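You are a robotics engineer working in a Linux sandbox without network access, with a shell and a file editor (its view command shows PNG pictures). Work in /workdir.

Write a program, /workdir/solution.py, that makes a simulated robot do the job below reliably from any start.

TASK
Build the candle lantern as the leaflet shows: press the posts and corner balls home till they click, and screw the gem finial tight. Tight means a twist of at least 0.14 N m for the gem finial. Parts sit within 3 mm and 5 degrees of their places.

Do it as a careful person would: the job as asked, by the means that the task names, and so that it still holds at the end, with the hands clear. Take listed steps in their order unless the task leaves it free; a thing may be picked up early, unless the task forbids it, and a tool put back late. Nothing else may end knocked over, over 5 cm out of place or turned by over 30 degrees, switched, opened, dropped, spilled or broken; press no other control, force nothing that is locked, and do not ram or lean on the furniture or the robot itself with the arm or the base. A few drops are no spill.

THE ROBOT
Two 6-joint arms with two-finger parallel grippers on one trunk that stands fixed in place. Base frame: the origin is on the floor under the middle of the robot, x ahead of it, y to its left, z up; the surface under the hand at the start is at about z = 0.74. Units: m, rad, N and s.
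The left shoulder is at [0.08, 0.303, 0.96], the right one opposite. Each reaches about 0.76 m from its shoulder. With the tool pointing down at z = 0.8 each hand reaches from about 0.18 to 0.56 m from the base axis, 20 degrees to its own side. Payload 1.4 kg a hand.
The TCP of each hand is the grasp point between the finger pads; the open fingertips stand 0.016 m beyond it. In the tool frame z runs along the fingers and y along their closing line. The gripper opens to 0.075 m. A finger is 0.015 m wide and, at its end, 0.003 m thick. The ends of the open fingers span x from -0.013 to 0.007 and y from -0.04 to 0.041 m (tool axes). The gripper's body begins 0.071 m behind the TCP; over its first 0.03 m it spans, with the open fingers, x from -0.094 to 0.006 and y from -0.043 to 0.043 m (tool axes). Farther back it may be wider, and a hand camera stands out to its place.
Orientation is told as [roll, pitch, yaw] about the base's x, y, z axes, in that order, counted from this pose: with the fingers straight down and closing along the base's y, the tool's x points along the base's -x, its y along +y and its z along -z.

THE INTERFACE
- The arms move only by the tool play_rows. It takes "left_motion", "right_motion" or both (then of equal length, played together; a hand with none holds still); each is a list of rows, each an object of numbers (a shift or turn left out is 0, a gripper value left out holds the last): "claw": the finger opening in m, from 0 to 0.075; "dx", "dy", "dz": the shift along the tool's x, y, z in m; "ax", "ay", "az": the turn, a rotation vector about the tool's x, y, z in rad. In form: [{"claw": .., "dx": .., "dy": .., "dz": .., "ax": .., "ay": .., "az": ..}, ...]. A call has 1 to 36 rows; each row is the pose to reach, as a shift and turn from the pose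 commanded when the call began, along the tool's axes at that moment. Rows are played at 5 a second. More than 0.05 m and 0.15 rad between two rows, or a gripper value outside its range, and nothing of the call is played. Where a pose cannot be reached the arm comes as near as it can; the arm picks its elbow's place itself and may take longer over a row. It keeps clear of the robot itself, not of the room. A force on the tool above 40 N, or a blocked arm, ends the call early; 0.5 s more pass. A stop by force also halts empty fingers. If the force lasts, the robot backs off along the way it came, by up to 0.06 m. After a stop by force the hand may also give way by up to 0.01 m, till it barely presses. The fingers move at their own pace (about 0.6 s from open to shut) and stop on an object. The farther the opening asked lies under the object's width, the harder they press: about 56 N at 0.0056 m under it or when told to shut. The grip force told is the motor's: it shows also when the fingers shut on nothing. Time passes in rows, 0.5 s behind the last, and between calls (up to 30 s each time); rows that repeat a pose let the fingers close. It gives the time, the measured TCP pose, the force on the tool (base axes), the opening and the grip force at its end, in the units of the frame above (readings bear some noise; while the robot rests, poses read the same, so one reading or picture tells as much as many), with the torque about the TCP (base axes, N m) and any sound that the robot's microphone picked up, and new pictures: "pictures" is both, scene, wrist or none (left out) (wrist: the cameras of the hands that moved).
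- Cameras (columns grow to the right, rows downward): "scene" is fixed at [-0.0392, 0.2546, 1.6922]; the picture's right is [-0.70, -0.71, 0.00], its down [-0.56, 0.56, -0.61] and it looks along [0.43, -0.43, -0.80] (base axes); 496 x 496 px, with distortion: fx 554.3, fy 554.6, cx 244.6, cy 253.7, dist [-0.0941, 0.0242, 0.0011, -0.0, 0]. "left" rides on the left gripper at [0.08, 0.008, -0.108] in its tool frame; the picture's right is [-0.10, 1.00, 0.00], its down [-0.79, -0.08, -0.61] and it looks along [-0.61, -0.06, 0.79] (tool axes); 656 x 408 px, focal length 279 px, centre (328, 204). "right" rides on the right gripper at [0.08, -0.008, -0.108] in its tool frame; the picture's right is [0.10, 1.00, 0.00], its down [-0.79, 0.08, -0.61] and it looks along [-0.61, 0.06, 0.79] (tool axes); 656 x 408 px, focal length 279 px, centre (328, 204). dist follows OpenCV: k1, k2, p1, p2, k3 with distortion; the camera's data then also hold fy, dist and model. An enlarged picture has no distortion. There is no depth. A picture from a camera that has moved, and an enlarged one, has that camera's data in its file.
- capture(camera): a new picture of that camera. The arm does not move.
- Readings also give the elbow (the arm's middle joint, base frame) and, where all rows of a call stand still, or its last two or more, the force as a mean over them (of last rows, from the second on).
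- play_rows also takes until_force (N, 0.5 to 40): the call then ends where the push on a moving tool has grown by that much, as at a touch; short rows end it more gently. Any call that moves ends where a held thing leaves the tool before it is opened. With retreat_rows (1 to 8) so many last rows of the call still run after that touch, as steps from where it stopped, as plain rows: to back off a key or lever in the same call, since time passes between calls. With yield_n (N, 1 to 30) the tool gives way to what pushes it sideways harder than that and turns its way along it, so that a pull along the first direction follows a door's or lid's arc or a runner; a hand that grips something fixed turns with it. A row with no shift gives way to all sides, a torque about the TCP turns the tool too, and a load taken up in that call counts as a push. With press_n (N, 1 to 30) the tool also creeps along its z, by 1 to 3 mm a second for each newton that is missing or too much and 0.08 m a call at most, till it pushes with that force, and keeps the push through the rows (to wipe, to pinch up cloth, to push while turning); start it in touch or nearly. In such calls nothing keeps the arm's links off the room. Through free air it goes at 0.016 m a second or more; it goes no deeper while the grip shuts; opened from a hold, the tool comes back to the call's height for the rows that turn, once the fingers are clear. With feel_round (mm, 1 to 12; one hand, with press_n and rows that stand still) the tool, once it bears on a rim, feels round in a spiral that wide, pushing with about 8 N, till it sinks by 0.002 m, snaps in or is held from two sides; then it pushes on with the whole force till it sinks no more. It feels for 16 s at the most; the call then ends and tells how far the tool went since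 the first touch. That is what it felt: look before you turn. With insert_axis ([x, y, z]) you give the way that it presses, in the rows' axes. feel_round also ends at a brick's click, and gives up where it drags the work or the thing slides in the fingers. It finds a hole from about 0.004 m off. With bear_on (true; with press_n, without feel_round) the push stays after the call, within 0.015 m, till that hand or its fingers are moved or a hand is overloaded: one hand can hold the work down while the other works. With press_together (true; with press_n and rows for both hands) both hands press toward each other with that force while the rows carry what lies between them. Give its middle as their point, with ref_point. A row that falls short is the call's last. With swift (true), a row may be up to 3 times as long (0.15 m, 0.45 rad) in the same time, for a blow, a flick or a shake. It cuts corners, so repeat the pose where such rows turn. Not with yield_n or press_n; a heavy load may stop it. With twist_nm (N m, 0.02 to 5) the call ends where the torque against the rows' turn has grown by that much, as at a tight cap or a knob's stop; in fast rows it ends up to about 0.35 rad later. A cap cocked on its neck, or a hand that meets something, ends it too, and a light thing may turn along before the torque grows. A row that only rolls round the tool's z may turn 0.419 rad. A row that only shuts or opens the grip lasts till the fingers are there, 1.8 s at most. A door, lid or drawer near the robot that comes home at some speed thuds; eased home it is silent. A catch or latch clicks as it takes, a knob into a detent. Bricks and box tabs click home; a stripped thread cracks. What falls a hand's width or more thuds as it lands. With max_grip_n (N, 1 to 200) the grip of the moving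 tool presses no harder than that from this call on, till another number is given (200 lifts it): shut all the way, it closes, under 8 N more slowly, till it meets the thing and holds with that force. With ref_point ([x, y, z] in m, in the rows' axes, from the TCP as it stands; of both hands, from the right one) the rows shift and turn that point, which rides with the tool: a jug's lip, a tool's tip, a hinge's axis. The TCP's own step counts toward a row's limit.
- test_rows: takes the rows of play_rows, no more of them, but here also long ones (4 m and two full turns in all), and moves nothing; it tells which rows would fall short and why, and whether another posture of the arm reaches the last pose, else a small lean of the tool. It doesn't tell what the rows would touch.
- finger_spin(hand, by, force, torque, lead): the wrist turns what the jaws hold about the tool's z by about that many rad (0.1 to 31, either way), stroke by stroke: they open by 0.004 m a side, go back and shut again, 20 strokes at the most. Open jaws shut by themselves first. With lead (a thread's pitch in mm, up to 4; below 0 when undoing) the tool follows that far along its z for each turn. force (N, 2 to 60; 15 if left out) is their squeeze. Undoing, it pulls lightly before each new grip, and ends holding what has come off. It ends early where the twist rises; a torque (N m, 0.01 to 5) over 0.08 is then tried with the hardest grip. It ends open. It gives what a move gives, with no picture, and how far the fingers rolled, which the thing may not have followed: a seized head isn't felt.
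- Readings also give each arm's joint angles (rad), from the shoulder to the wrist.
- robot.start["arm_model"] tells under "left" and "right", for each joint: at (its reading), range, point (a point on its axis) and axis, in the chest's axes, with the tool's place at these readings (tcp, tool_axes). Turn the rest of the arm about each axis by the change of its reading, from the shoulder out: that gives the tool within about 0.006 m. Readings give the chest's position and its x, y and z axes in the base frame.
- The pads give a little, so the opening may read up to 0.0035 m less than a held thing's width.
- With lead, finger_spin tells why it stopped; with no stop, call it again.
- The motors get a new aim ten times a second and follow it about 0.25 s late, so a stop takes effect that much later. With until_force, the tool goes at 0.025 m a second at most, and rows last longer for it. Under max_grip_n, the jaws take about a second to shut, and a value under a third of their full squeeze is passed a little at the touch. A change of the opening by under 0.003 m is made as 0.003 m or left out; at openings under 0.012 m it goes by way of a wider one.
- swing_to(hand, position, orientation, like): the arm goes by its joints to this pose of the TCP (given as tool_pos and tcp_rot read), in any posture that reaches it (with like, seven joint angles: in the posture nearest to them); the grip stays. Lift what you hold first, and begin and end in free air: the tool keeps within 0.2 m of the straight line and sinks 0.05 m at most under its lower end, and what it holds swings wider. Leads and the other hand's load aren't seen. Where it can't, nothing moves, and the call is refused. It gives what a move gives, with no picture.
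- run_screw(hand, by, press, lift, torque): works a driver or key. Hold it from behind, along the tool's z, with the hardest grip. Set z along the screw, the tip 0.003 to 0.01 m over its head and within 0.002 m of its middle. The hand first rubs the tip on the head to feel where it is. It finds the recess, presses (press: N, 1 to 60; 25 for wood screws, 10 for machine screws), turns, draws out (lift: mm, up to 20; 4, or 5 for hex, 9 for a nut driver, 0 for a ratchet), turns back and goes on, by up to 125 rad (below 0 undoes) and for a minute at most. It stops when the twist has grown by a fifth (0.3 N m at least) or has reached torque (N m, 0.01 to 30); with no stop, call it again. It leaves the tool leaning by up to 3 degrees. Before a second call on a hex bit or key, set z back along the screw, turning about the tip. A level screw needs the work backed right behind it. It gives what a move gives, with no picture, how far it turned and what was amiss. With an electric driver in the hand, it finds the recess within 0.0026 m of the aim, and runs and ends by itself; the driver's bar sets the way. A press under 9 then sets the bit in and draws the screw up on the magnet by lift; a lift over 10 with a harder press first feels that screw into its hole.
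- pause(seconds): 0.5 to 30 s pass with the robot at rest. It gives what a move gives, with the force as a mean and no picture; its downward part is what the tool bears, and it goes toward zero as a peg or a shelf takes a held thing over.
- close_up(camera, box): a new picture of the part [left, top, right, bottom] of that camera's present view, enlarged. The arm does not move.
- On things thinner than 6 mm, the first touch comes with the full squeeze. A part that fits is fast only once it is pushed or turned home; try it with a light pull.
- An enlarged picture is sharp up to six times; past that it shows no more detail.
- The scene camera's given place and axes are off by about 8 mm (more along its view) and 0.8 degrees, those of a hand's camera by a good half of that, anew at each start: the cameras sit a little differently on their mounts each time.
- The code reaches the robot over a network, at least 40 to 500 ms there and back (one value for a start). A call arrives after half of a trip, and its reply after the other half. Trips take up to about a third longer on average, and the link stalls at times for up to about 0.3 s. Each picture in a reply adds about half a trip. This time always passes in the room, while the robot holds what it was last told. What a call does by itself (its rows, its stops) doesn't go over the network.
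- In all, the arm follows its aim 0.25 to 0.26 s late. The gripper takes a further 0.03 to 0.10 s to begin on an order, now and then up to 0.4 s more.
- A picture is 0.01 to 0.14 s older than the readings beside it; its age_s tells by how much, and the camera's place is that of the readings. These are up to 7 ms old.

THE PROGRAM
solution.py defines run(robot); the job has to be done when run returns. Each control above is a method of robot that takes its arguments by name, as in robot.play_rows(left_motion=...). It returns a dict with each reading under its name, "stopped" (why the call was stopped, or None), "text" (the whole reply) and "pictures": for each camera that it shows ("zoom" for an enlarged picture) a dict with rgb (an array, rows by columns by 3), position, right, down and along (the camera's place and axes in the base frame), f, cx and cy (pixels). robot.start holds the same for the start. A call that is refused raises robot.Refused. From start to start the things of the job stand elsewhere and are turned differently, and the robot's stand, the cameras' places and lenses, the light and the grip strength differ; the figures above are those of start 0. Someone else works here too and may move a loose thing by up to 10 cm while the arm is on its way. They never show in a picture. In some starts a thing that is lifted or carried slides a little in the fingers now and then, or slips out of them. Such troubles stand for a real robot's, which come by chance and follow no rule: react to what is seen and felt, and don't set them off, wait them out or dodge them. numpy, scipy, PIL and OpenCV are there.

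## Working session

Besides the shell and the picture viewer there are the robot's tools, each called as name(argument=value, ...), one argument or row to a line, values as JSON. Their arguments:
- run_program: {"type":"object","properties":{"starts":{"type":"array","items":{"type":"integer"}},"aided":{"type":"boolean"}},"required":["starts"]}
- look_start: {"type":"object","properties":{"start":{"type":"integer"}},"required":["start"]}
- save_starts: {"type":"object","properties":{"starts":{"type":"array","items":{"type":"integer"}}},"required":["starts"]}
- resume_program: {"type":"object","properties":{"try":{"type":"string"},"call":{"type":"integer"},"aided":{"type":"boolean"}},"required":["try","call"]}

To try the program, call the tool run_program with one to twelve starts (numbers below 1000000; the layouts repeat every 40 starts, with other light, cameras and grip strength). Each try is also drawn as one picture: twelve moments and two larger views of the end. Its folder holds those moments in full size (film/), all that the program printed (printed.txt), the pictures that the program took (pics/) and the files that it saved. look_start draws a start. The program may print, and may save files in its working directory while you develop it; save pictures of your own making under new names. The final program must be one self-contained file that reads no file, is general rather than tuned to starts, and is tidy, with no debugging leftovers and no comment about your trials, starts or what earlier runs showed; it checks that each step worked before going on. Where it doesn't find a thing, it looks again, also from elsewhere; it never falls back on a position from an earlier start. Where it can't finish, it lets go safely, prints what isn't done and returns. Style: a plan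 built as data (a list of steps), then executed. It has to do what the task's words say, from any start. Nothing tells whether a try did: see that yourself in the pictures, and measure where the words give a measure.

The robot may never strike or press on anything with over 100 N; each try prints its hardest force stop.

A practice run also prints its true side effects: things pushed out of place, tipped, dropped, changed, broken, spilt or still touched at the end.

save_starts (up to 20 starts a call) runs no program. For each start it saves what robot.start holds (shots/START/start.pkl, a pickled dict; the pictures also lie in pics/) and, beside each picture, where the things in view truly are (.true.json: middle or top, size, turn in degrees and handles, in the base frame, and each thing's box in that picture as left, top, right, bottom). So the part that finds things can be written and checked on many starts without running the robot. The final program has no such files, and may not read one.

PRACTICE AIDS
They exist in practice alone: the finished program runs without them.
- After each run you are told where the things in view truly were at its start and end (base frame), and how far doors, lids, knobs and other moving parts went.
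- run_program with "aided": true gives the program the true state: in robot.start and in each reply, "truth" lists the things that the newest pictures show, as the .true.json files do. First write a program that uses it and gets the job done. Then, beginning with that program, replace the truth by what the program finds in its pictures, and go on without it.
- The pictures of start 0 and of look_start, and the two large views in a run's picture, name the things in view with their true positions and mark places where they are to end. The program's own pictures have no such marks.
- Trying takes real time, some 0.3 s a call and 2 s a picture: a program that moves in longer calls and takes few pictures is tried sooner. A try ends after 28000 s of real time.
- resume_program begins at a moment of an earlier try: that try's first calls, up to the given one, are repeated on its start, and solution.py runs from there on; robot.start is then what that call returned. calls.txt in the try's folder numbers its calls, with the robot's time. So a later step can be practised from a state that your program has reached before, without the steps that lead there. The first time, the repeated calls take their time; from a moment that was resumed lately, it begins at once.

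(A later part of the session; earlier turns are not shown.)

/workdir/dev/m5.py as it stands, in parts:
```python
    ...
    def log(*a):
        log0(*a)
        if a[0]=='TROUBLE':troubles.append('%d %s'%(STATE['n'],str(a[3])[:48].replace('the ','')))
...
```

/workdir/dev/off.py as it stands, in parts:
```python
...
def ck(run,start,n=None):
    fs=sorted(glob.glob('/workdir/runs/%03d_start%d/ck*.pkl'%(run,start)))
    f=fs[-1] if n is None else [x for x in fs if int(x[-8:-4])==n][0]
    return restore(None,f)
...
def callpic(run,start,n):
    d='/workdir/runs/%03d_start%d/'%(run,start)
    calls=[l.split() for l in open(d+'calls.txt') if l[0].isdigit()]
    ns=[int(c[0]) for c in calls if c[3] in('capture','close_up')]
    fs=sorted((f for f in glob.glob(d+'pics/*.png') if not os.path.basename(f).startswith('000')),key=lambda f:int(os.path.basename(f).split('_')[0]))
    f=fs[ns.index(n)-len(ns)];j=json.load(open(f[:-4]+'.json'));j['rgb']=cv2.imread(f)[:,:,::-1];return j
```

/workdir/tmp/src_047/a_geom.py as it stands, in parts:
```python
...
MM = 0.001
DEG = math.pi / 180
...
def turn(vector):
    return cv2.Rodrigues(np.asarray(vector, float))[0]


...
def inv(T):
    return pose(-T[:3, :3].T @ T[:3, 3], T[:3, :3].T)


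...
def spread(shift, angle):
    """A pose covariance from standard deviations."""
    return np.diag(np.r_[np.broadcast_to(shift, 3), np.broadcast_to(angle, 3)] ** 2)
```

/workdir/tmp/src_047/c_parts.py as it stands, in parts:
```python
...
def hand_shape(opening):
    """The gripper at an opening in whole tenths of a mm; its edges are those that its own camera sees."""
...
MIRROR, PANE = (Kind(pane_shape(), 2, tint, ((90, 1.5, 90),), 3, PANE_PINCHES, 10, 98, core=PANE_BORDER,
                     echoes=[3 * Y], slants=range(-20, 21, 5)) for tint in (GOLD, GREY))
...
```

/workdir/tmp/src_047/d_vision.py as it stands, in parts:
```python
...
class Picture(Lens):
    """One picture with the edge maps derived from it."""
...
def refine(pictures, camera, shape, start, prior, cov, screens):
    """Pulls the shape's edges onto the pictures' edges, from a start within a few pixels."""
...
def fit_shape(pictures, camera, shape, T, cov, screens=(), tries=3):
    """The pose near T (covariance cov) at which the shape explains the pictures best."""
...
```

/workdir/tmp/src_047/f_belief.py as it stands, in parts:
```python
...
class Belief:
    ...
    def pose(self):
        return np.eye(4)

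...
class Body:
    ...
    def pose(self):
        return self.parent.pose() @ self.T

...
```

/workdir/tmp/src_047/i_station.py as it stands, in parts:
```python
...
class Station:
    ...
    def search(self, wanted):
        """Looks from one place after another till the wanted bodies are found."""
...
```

```bash
cd /workdir && sed -n 1,150p src/d_vision.py; cat dev/off.py; cat dev/hook.py
```

```text
# ---------------------------------------------------------------------------
# Pictures and the fitting of shapes to them
# ---------------------------------------------------------------------------

DIRECTIONS = 12
GLARE = 238


class Lens:
    """A camera's pinhole data and its place as the robot reads it."""

    def __init__(self, data):
        self.height, self.width = np.shape(data["rgb"])[:2]
        self.f, self.centre = float(data["f"]), np.float32([data["cx"], data["cy"]]) - 0.5
        axes = np.array([data["right"], data["down"], data["along"]]).T
        self.read_pose = pose(data["position"], Rotation.from_matrix(axes).as_matrix())

    def project(self, points):
        return points[..., :2] / np.maximum(points[..., 2:], 1e-3) * self.f + self.centre

    def rays(self, pixels):
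        flat = (np.asarray(pixels, float) - self.centre) / self.f
        return unit(np.concatenate([flat, np.ones(flat.shape[:-1] + (1,))], -1))

    def shows(self, points, border=3):
        u, v = np.moveaxis(self.project(points), -1, 0)
        return ((points[..., 2] > 0.03) & (u > border) & (v > border)
                & (u < self.width - 1 - border) & (v < self.height - 1 - border))


class Picture(Lens):
    """One picture with the edge maps derived from it."""

    def __init__(self, data, level=160.0):
        super().__init__(data)
        self.level = level
        self.rgb = np.asarray(data["rgb"], np.float32)
        self.soft = cv2.GaussianBlur(self.rgb, (0, 0), 0.8)
        wide = cv2.GaussianBlur(self.rgb, (0, 0), 1.2)
        self.slopes = [cv2.Sobel(wide, cv2.CV_32F, 1 - k, k) / 8 for k in (0, 1)]
        steepness = np.sqrt((self.slopes[0] ** 2 + self.slopes[1] ** 2).mean(2))
        self.floor = float(np.clip(2.2 * np.median(steepness), 1.5, 4.0))
        self.maps = {}

    def sample(self, pixels):
        pixels = np.asarray(pixels, np.float32)
        return cv2.remap(self.soft, pixels.reshape(len(pixels), -1, 2), None, cv2.INTER_LINEAR,
                         borderMode=cv2.BORDER_REPLICATE).reshape(pixels.shape[:-1] + (3,))

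    def share(self, tint, pixels):
        """The share of the pixels (last axis but one) that have this tint."""
        if tint not in self.maps:
            red, _, blue = np.moveaxis(self.soft, 2, 0)
            warmth, light = (red - blue) / (red + blue + 10), self.soft.mean(2) / self.level
            self.maps[tint] = (warmth > tint[0]) & (warmth < tint[1]) & (light > tint[2]) & (light < tint[3])
        u, v = np.moveaxis(np.rint(pixels).astype(np.int32), -1, 0)
        inside = (u >= 0) & (v >= 0) & (u < self.width) & (v < self.height)
        return (self.maps[tint].take(v * self.width + u, mode="clip") & inside).sum(-1) / np.maximum(inside.sum(-1), 1)

    def edge_maps(self, slack):
        """Per direction, how well an edge within about slack pixels stands out from its surroundings."""
        if 0 not in self.maps:
            xx, yy, xy = ((a * b).mean(2) for a, b in ((self.slopes[0],) * 2, (self.slopes[1],) * 2, self.slopes))
            root = np.sqrt((xx - yy) ** 2 + 4 * xy ** 2)
            strength = root / (root + self.floor ** 2)
            angle = np.arctan2(2 * xy, xx - yy)
            self.maps[0] = np.array([strength * np.maximum(np.cos(angle - 2 * math.pi * k / DIRECTIONS), 0) ** 4
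                                     for k in range(DIRECTIONS)], np.float32)
        if slack not in self.maps:
            disc = cv2.getStructuringElement(cv2.MORPH_ELLIPSE, (2 * (slack // 2) + 1,) * 2)
            near = [cv2.GaussianBlur(cv2.dilate(m, disc), (0, 0), 0.5 * slack) for m in self.maps[0]]
            self.maps[slack] = np.array([m - 0.5 * cv2.blur(m, (8 * slack + 15,) * 2) for m in near])
        return self.maps[slack]

    def edge_score(self, slack, pixels, directions):
        u, v = np.rint(pixels[..., 0]).astype(np.int32), np.rint(pixels[..., 1]).astype(np.int32)
        inside = (u >= 0) & (v >= 0) & (u < self.width) & (v < self.height)
        index = (directions * self.height + v) * self.width + u
        return self.edge_maps(slack).take(index, mode="clip") * inside


def direction_bins(normals):
    return np.rint(np.arctan2(normals[..., 1], normals[..., 0]) * DIRECTIONS / math.pi).astype(np.int32) % DIRECTIONS


class Outline:
    """The edges of a shape at pose T that a camera can see, as they would lie in a picture."""

    def __init__(self, picture, camera, shape, T, screens=(), limit=500):
        self.picture = picture
        eye, to_camera = camera[:3, 3], inv(camera)
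        own_eye = moved(inv(T), eye)
        points, tangents, weights, dark = shape.edges(own_eye)
        self.whole = weights.sum()
        keep = np.flatnonzero(picture.shows(moved(to_camera @ T, points), 5))
        keep = keep[~shape.hides(own_eye, points[keep])]
        for screen, place, margin in screens:
            keep = keep[~screen.hides(moved(inv(place), eye), moved(inv(place) @ T, points[keep]), margin)]
        self.seen = weights[keep].sum()
        everywhere = picture.project(moved(to_camera @ T, points[keep])).astype(np.float32)
        if len(keep) > limit:
            keep = keep[np.linspace(0, len(keep) - 1, limit).astype(int)]
        self.points, self.weights, self.dark = points[keep], weights[keep], dark[keep]
        world = moved(T, self.points)
        c = moved(to_camera, world)
        self.pixels = picture.project(c)
        lens = np.zeros((len(c), 2, 3))
        lens[:, 0, 0] = lens[:, 1, 1] = 1
        lens[:, :, 2] = -c[:, :2] / c[:, 2:]
        self.scale = picture.f / c[:, 2]
        lens = lens * self.scale[:, None, None] @ to_camera[:3, :3]
        self.flow = np.concatenate([lens, np.cross((world - T[:3, 3])[:, None], lens)], 2)
        along = np.einsum("nij,nj->ni", lens, tangents[keep] @ T[:3, :3].T)
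        self.weights = self.weights * np.clip(1.5 * np.linalg.norm(along, axis=1) / self.scale, 0, 1)
        self.along = unit(along)
        self.normals = self.along[:, ::-1] * [1, -1]
        self.jacobian = np.einsum("ni,nij->nj", self.normals, self.flow)
        aside, ahead = (np.abs(np.float32(way) @ everywhere.T - np.float32((way * self.pixels).sum(1))[:, None])
                        for way in (self.normals, self.along))
        crowded = ((aside > 0.6) & (aside < 3) & (ahead < 0.5 * shape.spacing * MM * self.scale[:, None])).any(1)
        self.weights = self.weights * np.where(crowded, 0.25, 1)

    def candidates(self, reach):
        """Offsets and strengths of the picture's edges on a line across each point, and whether glare hides them."""
        steps = np.arange(-reach - 2, reach + 3.0)
        pixels = (self.pixels[:, None, None] + steps[:, None, None] * self.normals[:, None, None]
                  + np.array([-2.0, 0, 2])[:, None] * self.along[:, None, None])
        colours = self.picture.sample(pixels)
        across = (colours[:, 2:] - colours[:, :-2]).mean(2) / 2
        lengthwise = (colours[:, 1:-1, 2] - colours[:, 1:-1, 0]) / 4
        steep = np.sqrt((across ** 2).mean(2))
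        left, mid, right = steep[:, :-2], steep[:, 1:-1], steep[:, 2:]
        offsets = steps[2:-2] + np.clip(0.5 * (left - right) / np.minimum(left - 2 * mid + right, -1e-6), -0.5, 0.5)
        strength = mid ** 2 / (mid ** 2 + self.picture.floor ** 2 + 6 * (lengthwise[:, 1:-1] ** 2).mean(2))
        wrong_side = self.dark[:, None] * across[:, 1:-1].sum(2) > 0
        strength = strength * ((mid > left) & (mid >= right)) * np.where(wrong_side, 0.15, 1)
        glare = colours[:, np.abs(steps) < 4].min((1, 2, 3)) > GLARE
        return offsets, strength * (0.6 + 0.4 * mid / (mid.max(1, keepdims=True) + 1e-6)), glare


class Fit:
    """A fitted pose; info is what the pictures alone tell about it, around the point T nudged by pull."""

    def __init__(self, T, info=None, pull=None, support=0.0, seen=0.0, length=0.0, surprise=0.0):
        self.T, self.info, self.pull, self.support, self.seen, self.length = T, info, pull, support, seen, length
        self.score = support - 0.004 * surprise
        self.evidence = length * (self.score - 0.4)

# offline loader with checkpoints
import os,pickle,glob,json,time
os.chdir('/workdir/tmp')
for f in sorted(glob.glob('/workdir/src/*.py'))+['/workdir/dev/hook.py']:exec(compile(open(f).read(),f,'exec'))
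def ck(run,start,n=None):
    fs=sorted(glob.glob('/workdir/runs/%03d_start%d/ck*.pkl'%(run,start)))
    f=fs[-1] if n is None else [x for x in fs if int(x[-8:-4])==n][0]
    return restore(None,f)
def runpic(run,name):
    f=glob.glob('/workdir/runs/%03d_*%s/pics/%s*.json'%(run[0],'start%d'%run[1],name))
    f=[x for x in f if 'true' not in x][0];d=json.load(open(f));d['rgb']=cv2.imread(f[:-5]+'.png')[:,:,::-1];return d
def callpic(run,start,n):
    d='/workdir/runs/%03d_start%d/'%(run,start)
    calls=[l.split() for l in open(d+'calls.txt') if l[0].isdigit()]
    ns=[int(c[0]) for c in calls if c[3] in('capture','close_up')]
    fs=sorted((f for f in glob.glob(d+'pics/*.png') if not os.path.basename(f).startswith('000')),key=lambda f:int(os.path.basename(f).split('_')[0]))
    f=fs[ns.index(n)-len(ns)];j=json.load(open(f[:-4]+'.json'));j['rgb']=cv2.imread(f)[:,:,::-1];return j

# ======================= development hook =======================
import pickle,time,io,sys,os,traceback
np.set_printoptions(suppress=True,linewidth=200,precision=2)
U=np.array([MM]*3+[DEG]*3)
LOG=open('log.txt','w');STATE=dict(n=0,pic=0,t=0);T00=time.process_time()
import resource
def log(*a):
    m=resource.getrusage(resource.RUSAGE_SELF).ru_maxrss/1e3
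    if m>STATE.get('mem',0)+15:STATE['mem']=m;a=a+('MEM %.0f'%m,)
    print('[%d %.0f %.0fs]'%(STATE['n'],STATE['t'],time.process_time()-T00),*a,file=LOG,flush=True)
def brief(r):
    o=[]
    for h in('left','right'):
        if STATE.get('hand')in(h,'both') and h+'_force' in r:o.append('F%s T%s w%.1f'%(np.round(r[h+'_force'],0),np.round(r[h+'_torque'],2),r[h+'_opening']*1e3))
    ex={k:v for k,v in r.items() if not k.startswith(('left','right','chest')) and k not in('text','t','pictures','truth') and v}
    return ' '.join(o)+' '+(str(ex) if ex else '')
class Cap(BaseException):pass
class Spy:
    def __init__(s,r):s.r=r;s.start=r.start;s.Refused=r.Refused
    def __getattr__(s,n):
        f=getattr(s.r,n)
        def g(**k):
            if STATE['n']>STATE.get('cap',2600):raise Cap()
            STATE['n']+=1;r=f(**k);STATE['t']=r.get('t',STATE['t']);STATE['hand']=k.get('hand') or ('left' if 'left_motion' in k else 'right')
            if r.get('truth'):STATE['truth']=r['truth']
            if n=='test_rows':
                if 'every row is in reach' not in r['text']:log('test_rows',r['text'][:260].replace('\n',' '))
            elif n not in('capture','close_up'):
                rows=k.get('left_motion')or k.get('right_motion')or[]
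                log(n,STATE['hand'][0],len(rows),np.array([rows[-1].get(x,0) for x in ROW_KEYS])/U if rows else'',{a:b for a,b in k.items() if'motion'not in a and b!=200}or'',brief(r))
                if 'out of reach' in r['text']:log('   SHORT',[l for l in r['text'].split('\n') if 'out of reach' in l][0][:220])
                if r.get('stopped'):log('   TEXT',' | '.join(l for l in r['text'].split('\n') if not l.startswith(('left','right','chest','t:')))[:500])
            return r
        return g
def overlay(S,camera,pic,body,fit,tag):
    if not SAVE:return
    im=(255*(pic.rgb[:,:,::-1]/255.)**.85).astype(np.uint8)
    if fit.T is not None:
        o=Outline(pic,camera,body.shape,fit.T,STATE['screens'],1200)
        for u in o.pixels:cv2.circle(im,tuple(np.int32(u*16)),9,(0,0,255),-1,cv2.LINE_AA,4)
    cv2.putText(im,tag,(4,400),0,.55,(0,255,0),2)
    os.makedirs('o',exist_ok=True);cv2.imwrite('o/%04d_%s.jpg'%(STATE['n'],getattr(body,'name','').replace(' ','')),im,[cv2.IMWRITE_JPEG_QUALITY,85])
SAVE=True
def wrap(cls,name):
    f=getattr(cls,name)
    def d(g):setattr(cls,name,lambda *a,**k:g(f,*a,**k));return g
    return d
@wrap(Station,'screens')
def _(f,*a,**k):STATE['screens']=f(*a,**k);return STATE['screens']
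@wrap(Station,'measure')
def _(f,S,camera,pictures,body,*a,**k):
    C=camera.pose();before=inv(C)@body.pose();r=f(S,camera,pictures,body,*a,**k);fit=S.fit
    d=gap(C@inv(camera.pose())@body.pose(),C@before)/U
    log('  measure',camera.name[0],body.name,r,'sup %.2f seen %.2f surp %.0f'%(fit.support,fit.seen,getattr(fit,'surprise',-1)),'moved',np.round(d,1),'z%.1f'%(pictures.f/279))
    if r is not None:overlay(S,C,pictures,body,fit,'%d %s %.2f'%(STATE['n'],body.name,fit.support))
    return r
@wrap(Station,'examine')
def _(f,S,camera,wide,body,guess):
    fit,T,pic=f(S,camera,wide,body,guess)
    log('  examine',body.name,'sup %.2f seen %.2f col %.2f'%(fit.support,fit.seen,fit.colour),np.round(moved(fit.T,body.kind.middle),3),'tilt %.0f/%.0f'%(tilt_of(fit.T)/DEG,tilt_of(T)/DEG))
    overlay(S,camera.pose(),S.picture,body,fit,'%d ?%s %.2f c%.2f'%(STATE['n'],body.name,fit.support,fit.colour))
    return fit,T,pic
KINDS={n:v for n,v in globals().items() if isinstance(v,Kind)}
def report(S):
    for b in S.located():
        T=b.pose();log('   ',b.name,getattr(b.parent,'name','room'),np.round(moved(T,b.kind.middle)*1e3,1),'yaw %.0f tilt %.0f'%(yaw_of(T)/DEG,tilt_of(T)/DEG))
def checkpoint(S,tag):
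    class P(pickle.Pickler):
        def persistent_id(s,o):
            if isinstance(o,Spy):return'robot'
            if isinstance(o,Kind):return[n for n,v in KINDS.items() if v is o][0]
            if isinstance(o,type) and globals().get(o.__name__)is o and o.__module__==Station.__module__:return o.__name__
    keep={k:S.__dict__.pop(k) for k in('fit','picture') if k in S.__dict__}
    with open('ck%04d.pkl'%STATE['n'],'wb') as f:P(f).dump((S,STATE['n']))
    S.__dict__.update(keep);log('CHECKPOINT',tag)
def restore(robot,path):
    class Un(pickle.Unpickler):
        def persistent_load(s,i):return robot if i=='robot' else globals()[i]
    S,STATE['n']=Un(open(path,'rb')).load();return S
```

```bash
cd /workdir && cat src/f_belief.py; cat > tmp/v1.py <<'E'
exec(open('/workdir/dev/off.py').read())
S=ck(47,133,621)
arm=[a for a in S.arms if a.name=='right'][0]
arm.opening=1.9*MM
cam=inv(arm.pose())@arm.camera.pose()
scr=[(hand_shape(19),np.eye(4),0.8*MM)]
def oop(T):
    n=T[:3,1]*np.sign(T[1,1]);p=PANE.pad
    return np.round([math.asin(n[2])/DEG,math.asin(n[0])/DEG,(T[:3,3]-p)@n/MM],2)
pic=Picture(callpic(47,133,637),160)
best=None
for g in PANE.grasps:
    if np.linalg.norm(g[:3,3]-np.array([-5.8,0,88.53])*MM)<0.1*MM:
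        T=inv(g);f=fit_shape([pic],cam,PANE.shape,T,spread(np.array([2,.6,2])*MM,np.array([1.7,4,1.7])*DEG),scr,3)
        print(f.support,f.seen,f.length,oop(f.T))
        if best is None or f.evidence>best.evidence:best=f
T0=best.T
for n in (636,637,643,656,793,852):
    pic=Picture(callpic(47,133,n),160)
    out=[]
    for a in np.arange(-3,3.1,1):
      for b in np.arange(-3,3.1,1):
        T=pose(PANE.pad,turn(np.array([a,0,b])*DEG))@pose(-PANE.pad)@T0
        f=refine([pic],cam,PANE.shape,T,T,spread(np.array([1,.5,1])*MM,np.array([1,1,1])*DEG),scr)
        out.append((round(f.support,2),round(f.length),round(f.evidence),oop(f.T),a,b))
    print(n,[o for o in out if o[4]==0 and o[5]==0])
    for o in sorted(out,key=lambda o:-o[0])[:5]:print('   ',o)
    print('   ev',max(out,key=lambda o:o[2]))
E
python tmp/v1.py
```

```text
# ---------------------------------------------------------------------------
# What is known: one Gaussian over the arms' errors and the poses of all bodies
# ---------------------------------------------------------------------------

def carry(A, B):
    """Maps a step of pose A to the step of a pose B that is fixed to it."""
    M = np.eye(6)
    M[:3, 3:] = -cross_matrix(B[:3, 3] - A[:3, 3])
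    return M


def both(T):
    """Turns a step from the axes of T into the outer axes."""
    return np.kron(np.eye(2), T[:3, :3])


class Belief:
    """Also serves as the room's frame, the parent of all that stands by itself."""
    kind = None

    def __init__(self):
        self.cov, self.owners = np.zeros((0, 0)), []

    def pose(self):
        return np.eye(4)

    def jacobian(self):
        return np.zeros((6, len(self.cov)))

    def add(self, owner, cov):
        self.owners.append(owner)
        self.cov = block_diag(self.cov, cov)
        return slice(len(self.cov) - len(cov), len(self.cov))

    def restate(self, slot, rows, noise):
        """Makes a slot's errors a linear function of the present ones, plus noise."""
        mixed = rows @ self.cov
        self.cov[slot], self.cov[:, slot] = mixed, mixed.T
        self.cov[slot, slot] = mixed @ rows.T + noise

    def update(self, H, info, pull):
        shared = self.cov @ H.T
        gain = shared @ np.linalg.inv(np.eye(len(H)) + info @ H @ shared)
        self.cov = self.cov - gain @ info @ shared.T
        self.cov = (self.cov + self.cov.T) / 2
        step = gain @ pull
        for owner in self.owners:
            owner.absorb(step[owner.slot])

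    def relation(self, body, frame):
        """The Jacobian and covariance of a body's pose as seen from another frame (room axes)."""
        H = body.jacobian() - carry(frame.pose(), body.pose()) @ frame.jacobian()
        return H, H @ self.cov @ H.T


class Body:
    """A rigid thing at pose T in its parent: the room, a hand or another body."""

    def __init__(self, belief, kind=None, name=""):
        self.belief, self.kind, self.name = belief, kind, name
        self.parent, self.T, self.play = None, np.eye(4), None
        self.slot = belief.add(self, np.zeros((6, 6)))

    @property
    def shape(self):
        return self.kind.shape

    def pose(self):
        return self.parent.pose() @ self.T

    def line(self):
        """The body and all those that it rests in."""
        return [self] + (self.parent.line() if isinstance(self.parent, Body) else [])

    def root(self):
        return self.line()[-1]

    def jacobian(self):
        outer = self.parent.pose()
        J = carry(outer, outer @ self.T) @ self.parent.jacobian()
        J[:, self.slot] += both(outer)
        return J

    def absorb(self, step):
        self.T = nudged(self.T, step)

    def put(self, parent, T, cov, play=None):
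        """Starts afresh at T in the parent; play is how far it may shift there unnoticed."""
        self.parent, self.T, self.play = parent, T, cov if play is None else play
        self.belief.restate(self.slot, self.belief.jacobian(), cov)

    def loosen(self, cov):
        self.belief.cov[self.slot, self.slot] += cov

    def expect(self, frame, T, deviations):
        """Takes it as measured that the body is at T in a frame, within deviations along T's own axes."""
        there = frame.pose() @ T
        info = both(there) @ np.diag(np.asarray(deviations, float) ** -2) @ both(there).T
        self.belief.update(self.belief.relation(self, frame)[0], info, info @ gap(there, self.pose()))
0.7903565791724964 0.5372555172834617 108.94646464646463 [ 0.02 -0.07  0.04]
636 [(np.float64(0.8), 110, 44, array([ 0.  , -0.06,  0.04]), np.float64(0.0), np.float64(0.0))]
    (np.float64(0.8), 111, 42, array([-0.02, -0.1 ,  0.03]), np.float64(-1.0), np.float64(0.0))
    (np.float64(0.8), 110, 44, array([ 0.  , -0.06,  0.04]), np.float64(0.0), np.float64(0.0))
    (np.float64(0.8), 107, 40, array([ 0.02, -0.02,  0.06]), np.float64(1.0), np.float64(0.0))
    (np.float64(0.79), 107, 41, array([-0.  , -0.04,  0.04]), np.float64(-1.0), np.float64(-1.0))
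    (np.float64(0.79), 107, 39, array([0.02, 0.02, 0.08]), np.float64(0.0), np.float64(-1.0))
   ev (np.float64(0.8), 110, 44, array([ 0.  , -0.06,  0.04]), np.float64(0.0), np.float64(0.0))
637 [(np.float64(0.8), 110, 44, array([ 0.01, -0.08,  0.03]), np.float64(0.0), np.float64(0.0))]
    (np.float64(0.8), 110, 42, array([-0.01, -0.11,  0.02]), np.float64(-1.0), np.float64(0.0))
    (np.float64(0.8), 110, 44, array([ 0.01, -0.08,  0.03]), np.float64(0.0), np.float64(0.0))
    (np.float64(0.8), 106, 40, array([ 0.04, -0.01,  0.06]), np.float64(1.0), np.float64(0.0))
    (np.float64(0.79), 110, 42, array([ 0.01, -0.06,  0.04]), np.float64(-1.0), np.float64(-1.0))
    (np.float64(0.79), 107, 39, array([0.03, 0.02, 0.07]), np.float64(0.0), np.float64(-1.0))
   ev (np.float64(0.8), 110, 44, array([ 0.01, -0.08,  0.03]), np.float64(0.0), np.float64(0.0))
643 [(np.float64(0.62), 108, 23, array([ 0.03, -0.07,  0.04]), np.float64(0.0), np.float64(0.0))]
    (np.float64(0.75), 50, 13, array([-2.14,  1.77,  2.25]), np.float64(-3.0), np.float64(1.0))
    (np.float64(0.7), 55, 16, array([-1.28,  1.01,  1.33]), np.float64(-2.0), np.float64(0.0))
    (np.float64(0.69), 61, 17, array([-1.12,  0.87,  1.19]), np.float64(-1.0), np.float64(0.0))
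    (np.float64(0.62), 110, 23, array([ 0.01, -0.02,  0.07]), np.float64(-1.0), np.float64(-1.0))
    (np.float64(0.62), 108, 23, array([ 0.03, -0.07,  0.04]), np.float64(0.0), np.float64(0.0))
   ev (np.float64(0.62), 110, 23, array([ 0.01, -0.02,  0.07]), np.float64(-1.0), np.float64(-1.0))
656 [(np.float64(0.61), 108, 23, array([0.06, 0.01, 0.04]), np.float64(0.0), np.float64(0.0))]
    (np.float64(0.73), 55, 16, array([-2.1 ,  1.87,  2.28]), np.float64(-2.0), np.float64(1.0))
    (np.float64(0.72), 55, 16, array([-1.24,  1.13,  1.4 ]), np.float64(-2.0), np.float64(0.0))
    (np.float64(0.68), 56, 15, array([-1.09,  1.01,  1.28]), np.float64(-1.0), np.float64(0.0))
    (np.float64(0.68), 59, 15, array([-1.19,  1.01,  1.32]), np.float64(-1.0), np.float64(1.0))
    (np.float64(0.61), 108, 23, array([0.06, 0.01, 0.04]), np.float64(0.0), np.float64(0.0))
   ev (np.float64(0.61), 108, 23, array([0.06, 0.01, 0.04]), np.float64(0.0), np.float64(0.0))
793 [(np.float64(0.66), 108, 28, array([ 0.03, -0.  ,  0.04]), np.float64(0.0), np.float64(0.0))]
    (np.float64(0.72), 55, 17, array([-1.32,  1.14,  1.42]), np.float64(-2.0), np.float64(0.0))
    (np.float64(0.69), 50, 10, array([-2.19,  1.81,  2.25]), np.float64(-3.0), np.float64(1.0))
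    (np.float64(0.67), 51, 11, array([-1.37,  1.12,  1.47]), np.float64(-2.0), np.float64(1.0))
    (np.float64(0.67), 66, 17, array([-0.85,  0.69,  0.92]), np.float64(-1.0), np.float64(0.0))
    (np.float64(0.67), 63, 15, array([-1.23,  1.  ,  1.32]), np.float64(-1.0), np.float64(1.0))
   ev (np.float64(0.66), 108, 28, array([ 0.03, -0.  ,  0.04]), np.float64(0.0), np.float64(0.0))
852 [(np.float64(0.59), 109, 20, array([ 0.04, -0.19, -0.05]), np.float64(0.0), np.float64(0.0))]
    (np.float64(0.61), 112, 16, array([ 0.11, -0.19, -0.12]), np.float64(2.0), np.float64(0.0))
    (np.float64(0.59), 62, 11, array([-1.08,  0.72,  1.09]), np.float64(-1.0), np.float64(0.0))
    (np.float64(0.59), 109, 18, array([ 0.05, -0.12, -0.02]), np.float64(0.0), np.float64(-1.0))
    (np.float64(0.59), 109, 20, array([ 0.04, -0.19, -0.05]), np.float64(0.0), np.float64(0.0))
    (np.float64(0.59), 113, 20, array([ 0.08, -0.27, -0.12]), np.float64(1.0), np.float64(1.0))
   ev (np.float64(0.59), 109, 20, array([ 0.04, -0.19, -0.05]), np.float64(0.0), np.float64(0.0))
```

```bash
cd /workdir && cat > tmp/v2.py <<'E'
exec(open('/workdir/dev/off.py').read())
import re,sys
def oop(T):
    n=T[:3,1]*np.sign(T[1,1]);p=PANE.pad
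    return np.round([math.asin(n[2])/DEG,math.asin(n[0])/DEG,(T[:3,3]-p)@n/MM],2)
run=int(sys.argv[1]);res=[]
for d in sorted(glob.glob('/workdir/runs/%03d_start*'%run)):
    st=int(d.split('start')[1]);L=open(d+'/log.txt').read().split('\n')
    cks=sorted(int(f[-8:-4]) for f in glob.glob(d+'/ck*.pkl'))
    cur=None
    for l in L:
        if not l.startswith('['):continue
        n=int(l[1:].split()[0])
        m=re.search(r'FETCH (pane \d|mirror\S*(?: \d)?) (\w+) .*\[(.*?)\] slant (\S+)',l)
        if m:
            S=ck(run,st,max(c for c in cks if c<=n));arm=[a for a in S.arms if a.name==m[2]][0]
            cur=dict(name=m[1],h=m[2][0],off=np.array(m[3].split(),float)*MM,cam=inv(arm.pose())@arm.camera.pose(),T=None,held=False,phase='free',out=[]);continue
        if not cur:continue
        if re.search(r'play_rows %s .* w[12]\.\d'%cur['h'],l):cur['held']=True
        if 'DOWN' in l:cur['phase']='down'
        if 'SEATED' in l or 'TROUBLE' in l or 'REGRASP' in l:
            print(st,cur['name'],cur['h'],' | '.join(cur['out']),flush=True);cur=None;continue
        m=re.search(r'measure %s %s (True|False) sup (\S+)'%(cur['h'],cur['name']),l)
        if m and cur['held']:
            pic=Picture(callpic(run,st,n),160);scr=[(hand_shape(19),np.eye(4),0.8*MM)]
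            if cur['T'] is None:
                fs=[fit_shape([pic],cur['cam'],PANE.shape,inv(k@g),spread(np.array([2,.3,2])*MM,np.array([.6,4,.6])*DEG),scr,3) for k in PANE.turns for g in PANE.grasps if np.linalg.norm((k@g)[:3,3]-cur['off'])<0.1*MM]
                if not fs:cur=None;continue
                cur['T']=max(fs,key=lambda f:f.evidence).T
            fs=[]
            for a,b in ((0,0),(1.5,0),(-1.5,0),(0,1.5),(0,-1.5)):
                T=pose(PANE.pad,turn(np.array([a,0,b])*DEG))@pose(-PANE.pad)@cur['T']
                fs.append(refine([pic],cur['cam'],PANE.shape,T,T,spread(np.array([1,.5,1])*MM,np.array([1,1,1])*DEG),scr))
            f=max(fs,key=lambda f:f.evidence);o=oop(f.T)
            res.append((cur['phase']=='down',*o,f.support,float(m[2])))
            if len(cur['out'])<3 or np.abs(o[:2]).max()>0.6:cur['out'].append('%s%d %.1f %.1f s%.2f/%s'%(cur['phase'][0],n,o[0],o[1],f.support,m[2]))
res=np.array(res)
for p in (0,1):
    r=res[res[:,0]==p];print(p,len(r),np.percentile(np.abs(r[:,1:4]),[50,90,97,100],axis=0).T)
E
time python tmp/v2.py 47 | cut -c1-200
```

```text
123 mirror r f336 0.1 0.7 s0.72/0.69 | f337 0.4 0.1 s0.71/0.69 | f343 -0.1 0.3 s0.63/0.68 | f357 -0.2 0.7 s0.65/0.75 | d406 0.7 -0.3 s0.47/0.78 | d443 -0.8 1.6 s0.35/0.81
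123 pane 1 r f459 -0.0 0.1 s0.69/0.69 | f460 0.0 0.1 s0.68/0.68 | f466 -0.1 0.1 s0.62/0.66 | d550 -0.9 1.2 s0.36/0.72
123 pane 2 r f566 -0.1 -0.3 s0.63/0.64 | f567 -0.0 -0.3 s0.64/0.73 | f573 0.1 0.1 s0.71/0.72 | d658 1.2 -0.2 s0.40/0.73
123 pane 3 l f676 0.0 -0.1 s0.73/0.73 | f677 -0.0 -0.1 s0.72/0.72 | f683 0.0 -0.1 s0.62/0.62 | d771 0.8 -1.6 s0.38/0.59
125 mirror r f385 0.0 0.1 s0.79/0.77 | f386 -0.0 0.0 s0.78/0.76 | f392 -0.0 -0.0 s0.74/0.74 | d488 -1.0 -1.0 s0.23/0.77
125 pane 1 l f504 -0.1 -0.0 s0.77/0.78 | f505 -0.1 -0.1 s0.76/0.79 | f511 -0.1 -0.1 s0.53/0.52 | d586 -0.1 -3.4 s0.32/0.84
125 pane 2 r f604 0.0 0.2 s0.68/0.68 | f605 0.0 0.2 s0.68/0.68 | f611 -0.1 -0.1 s0.64/0.64
125 pane 3 l f713 -0.2 -0.2 s0.74/0.75 | f714 -0.1 -0.2 s0.73/0.74 | f720 -0.1 -0.2 s0.59/0.63 | d822 -0.7 -1.8 s0.38/0.62
127 mirror r f313 -0.1 0.1 s0.73/0.73 | f314 -0.1 0.1 s0.73/0.72 | f320 -0.0 0.1 s0.71/0.70
127 pane 1 r f407 0.0 0.1 s0.73/0.73 | f408 0.0 0.1 s0.75/0.72 | f414 0.0 0.1 s0.57/0.56
127 pane 2 r f559 0.0 0.1 s0.65/0.65 | f560 0.1 0.0 s0.65/0.66 | f566 0.1 -0.1 s0.58/0.59
127 pane 3 l f671 0.1 -0.3 s0.64/0.64 | f672 0.1 -0.4 s0.64/0.64 | f678 0.8 -1.1 s0.62/0.62 | f692 0.0 -0.8 s0.64/0.59 | f706 -0.2 -0.8 s0.54/0.58
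127 pane 3 r f788 -0.0 0.1 s0.71/0.70 | f789 -0.0 0.1 s0.71/0.71 | f795 -0.0 0.1 s0.56/0.58 | d879 0.2 2.1 s0.26/0.79
130 mirror r f395 -0.0 -0.0 s0.80/0.78 | f396 0.0 -0.0 s0.81/0.80 | f402 0.1 -0.1 s0.74/0.74 | d475 0.4 1.5 s0.32/0.80
130 pane 1 l f491 0.0 -0.2 s0.75/0.75 | f492 0.1 -0.2 s0.75/0.74 | f498 -0.0 0.0 s0.68/0.67 | d575 0.4 -1.9 s0.27/0.73
130 pane 2 l f592 -0.1 -0.0 s0.75/0.75 | f593 -0.0 -0.1 s0.78/0.74 | f599 0.1 -0.2 s0.60/0.64
130 pane 3 l f704 -0.1 -0.1 s0.77/0.77 | f705 -0.1 -0.1 s0.80/0.80 | f711 0.1 -0.4 s0.56/0.58 | d784 -0.2 -2.5 s0.20/0.67
131 mirror r f319 0.0 0.2 s0.81/0.81 | f320 0.1 0.1 s0.81/0.81 | f326 0.0 0.2 s0.77/0.76 | d364 -0.1 0.9 s0.72/0.76 | d412 0.3 2.5 s0.36/0.65
131 pane 1 r f430 0.1 0.2 s0.80/0.79 | f431 0.1 0.1 s0.80/0.80 | f437 0.0 0.1 s0.71/0.72 | d533 0.5 1.9 s0.34/0.71
131 pane 2 r f551 0.1 0.1 s0.75/0.76 | f552 0.1 0.0 s0.76/0.76 | f558 0.0 -0.1 s0.70/0.70 | d643 -1.2 -0.0 s0.26/0.73
131 pane 3 l f661 -0.0 -0.7 s0.62/0.62 | f662 -0.0 -0.7 s0.65/0.64 | f668 -0.0 -0.3 s0.58/0.61
132 mirror r f396 0.2 0.1 s0.74/0.75 | f397 0.1 0.1 s0.76/0.75 | f403 0.1 0.2 s0.79/0.79
132 pane 1 r f519 0.1 -0.0 s0.69/0.69 | f520 0.1 -0.1 s0.69/0.69 | f526 0.1 0.0 s0.65/0.65 | d600 -1.7 -0.5 s0.22/0.73
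132 pane 2 r f620 0.1 0.1 s0.67/0.68 | f621 0.1 0.1 s0.69/0.70 | f627 0.1 0.1 s0.71/0.69 | f653 -1.2 1.2 s0.74/0.69 | d664 -1.2 1.1 s0.74/0.66 | d676 -1.2 1.1 s0.54/0.67
132 pane 3 l f729 0.1 -0.2 s0.70/0.72 | f730 0.9 -0.8 s0.62/0.73 | f736 -0.1 0.0 s0.71/0.76 | d784 0.0 -0.8 s0.46/0.65 | d823 -0.1 -0.8 s0.33/0.87
133 mirror r f418 0.1 0.0 s0.83/0.83 | f419 0.1 0.0 s0.84/0.84 | f425 0.1 -0.1 s0.71/0.71
133 pane 1 l f537 -0.1 -0.3 s0.59/0.59 | f538 -0.1 -0.3 s0.59/0.59 | f544 -0.1 -0.3 s0.69/0.69 | d619 -0.2 -2.9 s0.27/0.77
133 pane 2 r f636 -0.0 -0.1 s0.80/0.80 | f637 0.0 -0.1 s0.81/0.79 | f643 0.0 -0.1 s0.63/0.80 | d889 0.7 0.7 s0.18/0.83 | d902 -1.6 -0.5 s0.36/0.64
133 pane 3 l 
133 pane 3 l f926 0.2 -0.2 s0.65/0.64 | f927 0.1 -0.2 s0.65/0.65 | f933 -0.1 -0.3 s0.59/0.60
134 mirror l f352 0.0 0.1 s0.67/0.69 | f353 -0.0 0.1 s0.67/0.68 | f359 -0.1 -0.0 s0.66/0.65
134 pane 1 l f468 0.0 0.1 s0.66/0.64 | f469 0.0 0.2 s0.66/0.66 | f475 -0.1 -0.2 s0.64/0.63
134 pane 2 l f564 0.1 0.1 s0.63/0.63 | f565 0.0 0.2 s0.61/0.61 | f571 0.3 -1.4 s0.69/0.65 | d641 1.4 -1.3 s0.32/0.78
134 pane 3 l f661 -0.1 0.0 s0.68/0.67 | f662 -0.1 0.0 s0.68/0.68 | f668 0.1 -0.4 s0.61/0.60 | d762 0.3 -1.3 s0.29/0.70
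135 mirror r f293 0.3 -0.6 s0.70/0.69 | f294 0.4 -0.4 s0.71/0.72 | f300 0.1 -0.1 s0.79/0.76 | d374 -0.7 -0.1 s0.24/0.70
135 pane 1 r f389 0.4 -0.2 s0.75/0.71 | f390 0.3 -0.3 s0.68/0.64 | f396 -0.0 0.1 s0.75/0.78 | d444 0.5 -0.7 s0.55/0.70 | d480 -1.3 0.5 s0.36/0.82
135 pane 2 r f496 0.1 0.0 s0.58/0.58 | f497 0.1 0.0 s0.58/0.59 | f503 -0.0 -0.1 s0.58/0.61
135 pane 3 l f605 0.2 -0.4 s0.71/0.69 | f606 0.0 -0.0 s0.71/0.70 | f612 0.0 0.2 s0.69/0.70
136 mirror r f307 -0.1 0.1 s0.75/0.69 | f308 -0.1 0.1 s0.73/0.69 | f314 0.0 0.1 s0.75/0.75
136 pane 1 r f403 -0.0 0.1 s0.74/0.73 | f404 -0.0 0.1 s0.71/0.71 | f410 0.0 0.2 s0.78/0.78 | d494 0.1 2.8 s0.36/0.75
136 pane 2 r f513 -0.0 0.1 s0.66/0.67 | f514 0.0 0.1 s0.67/0.67 | f520 0.1 0.0 s0.64/0.65 | d591 -1.8 -0.0 s0.30/0.67
136 pane 3 l f608 -0.0 -0.3 s0.68/0.66 | f609 -0.0 -0.3 s0.68/0.67 | f615 -0.2 -0.3 s0.69/0.68 | d717 0.3 -1.4 s0.26/0.83
0 195 [[0.07 0.16 0.35 1.23]
 [0.11 0.37 0.73 1.35]
 [0.1  0.32 0.51 1.68]]
1 122 [[0.11 0.76 1.33 1.79]
 [0.18 1.41 2.49 3.4 ]
 [0.14 0.5  0.98 1.74]]
real	0m26.560s
user	0m34.734s
sys	0m1.011s
```

```bash
cd /workdir && cat > tmp/v3.py <<'E'
import re,glob,numpy as np
v=[];w=[]
for f in sorted(glob.glob('/workdir/runs/04[2367]_start*/log.txt')):
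    L=open(f).read().split('\n');cur=None
    for i,l in enumerate(L):
        m=re.search(r'FETCH (\w+)',l)
        if m:cur=m[1]
        if cur in('pane','mirror'):
            m=re.search(r'\] IN \[(.*?)\]',l)
            if m:
                x=np.array(m[1].split(),float);v.append((np.hypot(*x[:2]),x[2],np.linalg.norm(x[3:])))
                if v[-1][0]>2.8 or x[2]>3:print(f[14:27],l[:90])
            m=re.search(r'SEATED (\[.*?\]) \[(.*?)\]',l)
            if m:
                s=[re.search(r'surp (\S+) moved \[(.*?)\]',k) for k in L[i-4:i] if re.search('measure . (pane|mirror).* True',k)]
                mv=max([np.linalg.norm(np.array(k[2].split(),float)[:3]) for k in s],default=-1);w.append(mv)
                if mv>3 or mv<0:print('      ',f[14:27],l[:90],'moved %.1f'%mv)
print(len(v),np.percentile(v,[50,90,99],axis=0).T,np.percentile(w,[50,90,99]))
E
python tmp/v3.py; grep -n "def untold" -A14 src/*.py; grep -n "^IN_SEAT\|^ON_TABLE\|^LOOSE\|^SURE" src/*.py
```

```text
042_start81/l [699 807 152s] IN [ 4.17 -6.27  0.27 -2.14 -1.3   0.68]
       042_start81/l [705 815 153s] SEATED [True, True] [ 0.34 -0.21  0.01 -0.31 -0.32 -0.57] moved 3.1
       042_start81/l [793 891 170s] SEATED [True, True] [ 0.29 -0.01  0.22  0.57 -2.92 -0.15] moved 5.7
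       042_start83/l [636 810 177s] SEATED [True, True] [-0.51  0.82 -1.18  1.12  0.66  0.2 ] moved 4.9
       042_start85/l [434 534 84s] SEATED [True, True] [-0.59 -0.09  0.14 -1.01  0.44  0.25] moved 4.1
       042_start85/l [531 624 103s] SEATED [True, True] [ 0.16  0.08  0.81  2.46 -0.18 -0.16] moved 4.8
042_start87/l [584 647 142s] IN [ 2.83 -0.27 -0.11  0.02 -0.42  0.15]
       042_start87/l [673 720 159s] SEATED [True, True] [ 0.31  0.21 -0.11  1.27  0.03 -0.97] moved 3.2
042_start87/l [765 789 179s] IN [-0.47  4.39  0.99  0.72 -0.19  0.55]
       042_start88/l [742 773 168s] SEATED [True, True] [ 0.08 -0.22 -0.83 -0.67 -0.77 -0.36] moved 4.9
042_start88/l [842 852 191s] IN [ 4.77  4.26  3.59  1.4  -2.34  0.81]
       042_start89/l [624 928 149s] SEATED [None, True] [ 0.23  0.32 -0.39  2.15 -1.7  -0.22] moved 8.2
       042_start90/l [659 750 197s] SEATED [True, True] [ 0.15  0.3  -0.34  3.85 -1.64  0.28] moved 8.7
042_start90/l [755 834 220s] IN [2.7  1.14 8.25 0.02 0.09 1.08]
       042_start90/l [761 841 221s] SEATED [True, True] [ 0.35 -0.36  0.5   1.75 -0.61 -2.34] moved 4.4
       042_start91/l [540 726 117s] SEATED [True, True] [ 0.75  0.43  0.7   2.33  0.07 -0.57] moved 3.7
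       042_start91/l [627 826 133s] SEATED [True, True] [ 0.09  0.03  0.01  2.04  0.11 -0.39] moved 4.2
042_start91/l [711 920 151s] IN [ 0.39  4.97 -1.62  0.68  0.03  0.2 ]
       043_start101/ [681 805 131s] SEATED [True, True] [ 0.14 -0.01  0.17 -0.65 -0.19  0.77] moved 3.1
       043_start93/l [847 952 167s] SEATED [True, True] [ 0.03  0.02  0.05  1.29 -1.41  0.29] moved 3.6
       043_start94/l [659 844 129s] SEATED [True, True] [-0.   -0.27 -0.88 -2.46  0.91 -0.36] moved 5.3
043_start96/l [515 532 119s] IN [ 5.58 -0.77 -0.1   0.1  -0.13  0.42]
       043_start99/l [612 721 139s] SEATED [True, True] [ 0.7   1.06  0.19 -0.11 -1.3   5.29] moved 4.6
046_start120/ [711 688 168s] IN [ 5.93  2.59  3.78  3.76 -4.45  2.05]
046_start121/ [559 626 168s] IN [ 1.98  4.08  0.73  0.3  -0.33  0.18]
       046_start122/ [667 969 138s] SEATED [None, None] [0. 0. 0. 0. 0. 0.] moved -1.0
       046_start123/ [514 554 127s] SEATED [True, True] [-0.71 -0.2  -0.51  0.42  0.19 -1.06] moved 3.8
       046_start123/ [599 619 148s] SEATED [None, True] [ 0.13 -0.16 -0.63 -0.29 -0.31  0.34] moved 4.5
       046_start124/ [682 700 147s] SEATED [True, True] [ 0.16  0.05 -0.68 -0.06 -0.99  0.5 ] moved 3.5
       046_start125/ [563 724 153s] SEATED [True, True] [ 0.03 -0.07 -0.4  -1.04 -0.98 -0.09] moved 3.3
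046_start125/ [689 850 175s] IN [18.3   4.13 60.31  1.03 -1.23  0.22]
       046_start125/ [863 1056 212s] SEATED [True, True] [-0.04  0.1  -2.03 -7.58  0.04  0.75] moved 5.6
046_start126/ [457 527 114s] IN [ 1.47 -3.79  0.48 -0.64 -0.46 -0.62]
       046_start126/ [548 609 139s] SEATED [True, True] [-0.93  0.37  0.27  1.88 -0.12  0.85] moved 3.8
       046_start126/ [749 757 171s] SEATED [None, True] [ 0.22  0.21 -0.03  3.08 -1.95  1.46] moved 6.0
       046_start127/ [543 640 146s] SEATED [True, True] [-0.06  0.2  -0.44 -4.83  0.03 -0.07] moved 10.8
       046_start127/ [765 808 179s] SEATED [True, None] [ 0.05 -0.11  0.08 -3.77 -0.97  1.77] moved 4.2
046_start127/ [845 880 197s] IN [ 0.27  3.58 -0.84  0.63  0.04  0.45]
       046_start127/ [851 886 199s] SEATED [None, False] [0. 0. 0. 0. 0. 0.] moved -1.0
       046_start128/ [797 1025 193s] SEATED [True, True] [ 0.01  0.13 -0.69 -0.59  0.59  0.51] moved 3.2
       046_start129/ [502 529 135s] SEATED [True, True] [ 0.09  0.07 -1.55 -6.68  4.4  -4.53] moved 4.7
047_start123/ [439 470 93s] IN [-2.16  2.36  0.38  0.34 -0.08 -0.91]
       047_start123/ [445 476 94s] SEATED [True, True] [-0.07  0.16 -0.33  0.75  0.03 -0.58] moved 3.2
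       047_start123/ [773 699 158s] SEATED [True, False] [-0.21 -0.13 -0.03 -0.73  1.46  0.7 ] moved 3.5
047_start127/ [538 586 122s] IN [ 0.   -4.04  1.5  -2.47 -0.36  0.57]
       047_start127/ [656 692 147s] SEATED [True, True] [ 1.36  0.36 -0.32  1.5   0.33 -0.66] moved 3.6
       047_start130/ [577 892 129s] SEATED [True, True] [ 0.03  0.48 -0.63 -2.1   0.93 -0.6 ] moved 4.9
       047_start131/ [414 646 84s] SEATED [True, True] [-1.02  0.1  -0.51  0.03  0.36  0.  ] moved 4.7
047_start131/ [782 1102 156s] IN [-8.88  4.19  7.43  0.14  0.45  0.19]
       047_start131/ [788 1114 158s] SEATED [None, True] [ 1.75 -2.18 -0.31  0.31 -1.18  0.49] moved 3.0
       047_start132/ [602 671 114s] SEATED [True, True] [ 0.25 -0.17  0.02  0.91  0.38  1.86] moved 7.9
       047_start132/ [825 850 155s] SEATED [True, True] [ 0.22 -0.04 -0.65 -0.14 -0.95 -0.24] moved 3.6
047_start133/ [898 1265 198s] IN [ 8.41 -6.88  0.27 -0.27 -2.63 -0.97]
       047_start133/ [904 1278 199s] SEATED [True, True] [ 0.34 -0.15  0.38 -1.41 -0.7  -2.38] moved 9.8
       047_start133/ [1009 1403 216s] SEATED [True, None] [-0.21 -0.03 -0.06 -0.4   2.53  0.27] moved 5.0
       047_start136/ [719 700 143s] SEATED [True, True] [-0.13 -0.01 -0.32  0.31 -0.01  0.04] moved 5.8
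161 [[ 1.07563934  2.59563094 10.23759368]
 [ 0.43        1.36        7.758     ]
 [ 0.5286776   1.19724684  3.26606234]] [1.39801987 4.7030802  9.16279971]
src/i_station.py:25:def untold(camera, body, shift, angle):
src/i_station.py-26-    """A spread of about this much in what a view tells little of: how a pane that is seen edge-on lies in its own plane,
src/i_station.py-27-    and how a ball leans whose hole does not show, unless that alters its outline."""
src/i_station.py-28-    T = body.pose()
src/i_station.py-29-    sight = unit(T[:3, 3] - camera.pose()[:3, 3])
src/i_station.py-30-    if body.kind is BALL and sight @ T[:3, 2] < 0.2:
src/i_station.py-31-        return block_diag(np.zeros((3, 3)), np.eye(3) - np.outer(sight, sight) * (sight @ T[:3, 2] > -0.2)) * (20 * angle) ** 2
src/i_station.py-32-    edgewise = body.kind in (MIRROR, PANE) and abs(sight @ T[:3, 1]) < 0.25
src/i_station.py-33-    return edgewise * both(T) @ spread(shift * (X + Z), angle * Y) @ both(T).T
src/i_station.py-34-
src/i_station.py-35-
src/i_station.py-36-class Station:
src/i_station.py-37-    def __init__(self, robot):
src/i_station.py-38-        self.robot, self.rng = robot, np.random.default_rng(0)
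src/i_station.py-39-        self.start_afresh()
src/i_station.py:13:ON_TABLE = spread(np.array([2.5, 2.5, 0.1]) * MM, np.array([0.05, 0.05, 2.5]) * DEG)
src/i_station.py:15:LOOSE = spread(2.5 * MM, 3 * DEG)
src/i_station.py:16:IN_SEAT = spread(0.4 * MM, 1.2 * DEG)
src/i_station.py:17:SURE = {FULL_RACK: 0.46, RACK: 0.45, TRAY: 0.5, BALL: 0.45, PLINTH: 0.52, FINIAL: 0.52}
```

```bash
cd /workdir && cat > tmp/v4.py <<'E'
exec(open('/workdir/dev/off.py').read())
import re
v=[]
for f in sorted(glob.glob('/workdir/runs/04[2367]_start*/log.txt')):
    run,st=map(int,re.search(r'(\d+)_start(\d+)',f).groups())
    L=open(f).read().split('\n');seq=[]
    for i,l in enumerate(L):
        if 'ALIGN' in l:seq=[]
        m=re.search(r'\] (IN|DOWN) \[(.*?)\]',l)
        if m:seq.append(np.array(m[2].split(),float))
        m=re.search(r'^\[(\d+) .*CHECKPOINT (\w+) .*pane',l)
        if m:
            try:S=ck(run,st,int(m[1]))
            except Exception as e:continue
            n=S.plinth.pose()[:3,1 if m[2] in('left','right') else 0]
            a=np.array([x[:3]@n for x in seq]);v.append((abs(a[0]),np.abs(a).max(),abs(a[-1])))
            if np.abs(a).max()>3.5:print(run,st,m[1],m[2],a.round(1))
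print(len(v),np.percentile(v,[50,90,99],axis=0).T)
E
python tmp/v4.py
```

```text
42 90 761 front [ 0.8 -0.9  0.4  3.   5.   2.1]
46 122 667 front [-4.4 -4.2 -3.2 -1.6 -1.9]
46 123 750 front [-13.4   1.4   0.5   0.7   1. ]
46 126 463 left [ 0.1 -0.8 -0.6 -4.  -4. ]
47 127 544 right [-0.2  0.1  0.4  1.1 -3.3 -4. ]
47 133 904 front [2.6 2.8 3.6 8.3 7.3]
47 134 339 mirror [-4.  -4.2 -0.5]
160 [[0.38 1.01 4.17]
 [1.   2.23 6.38]
 [0.53 1.62 4.03]]
```

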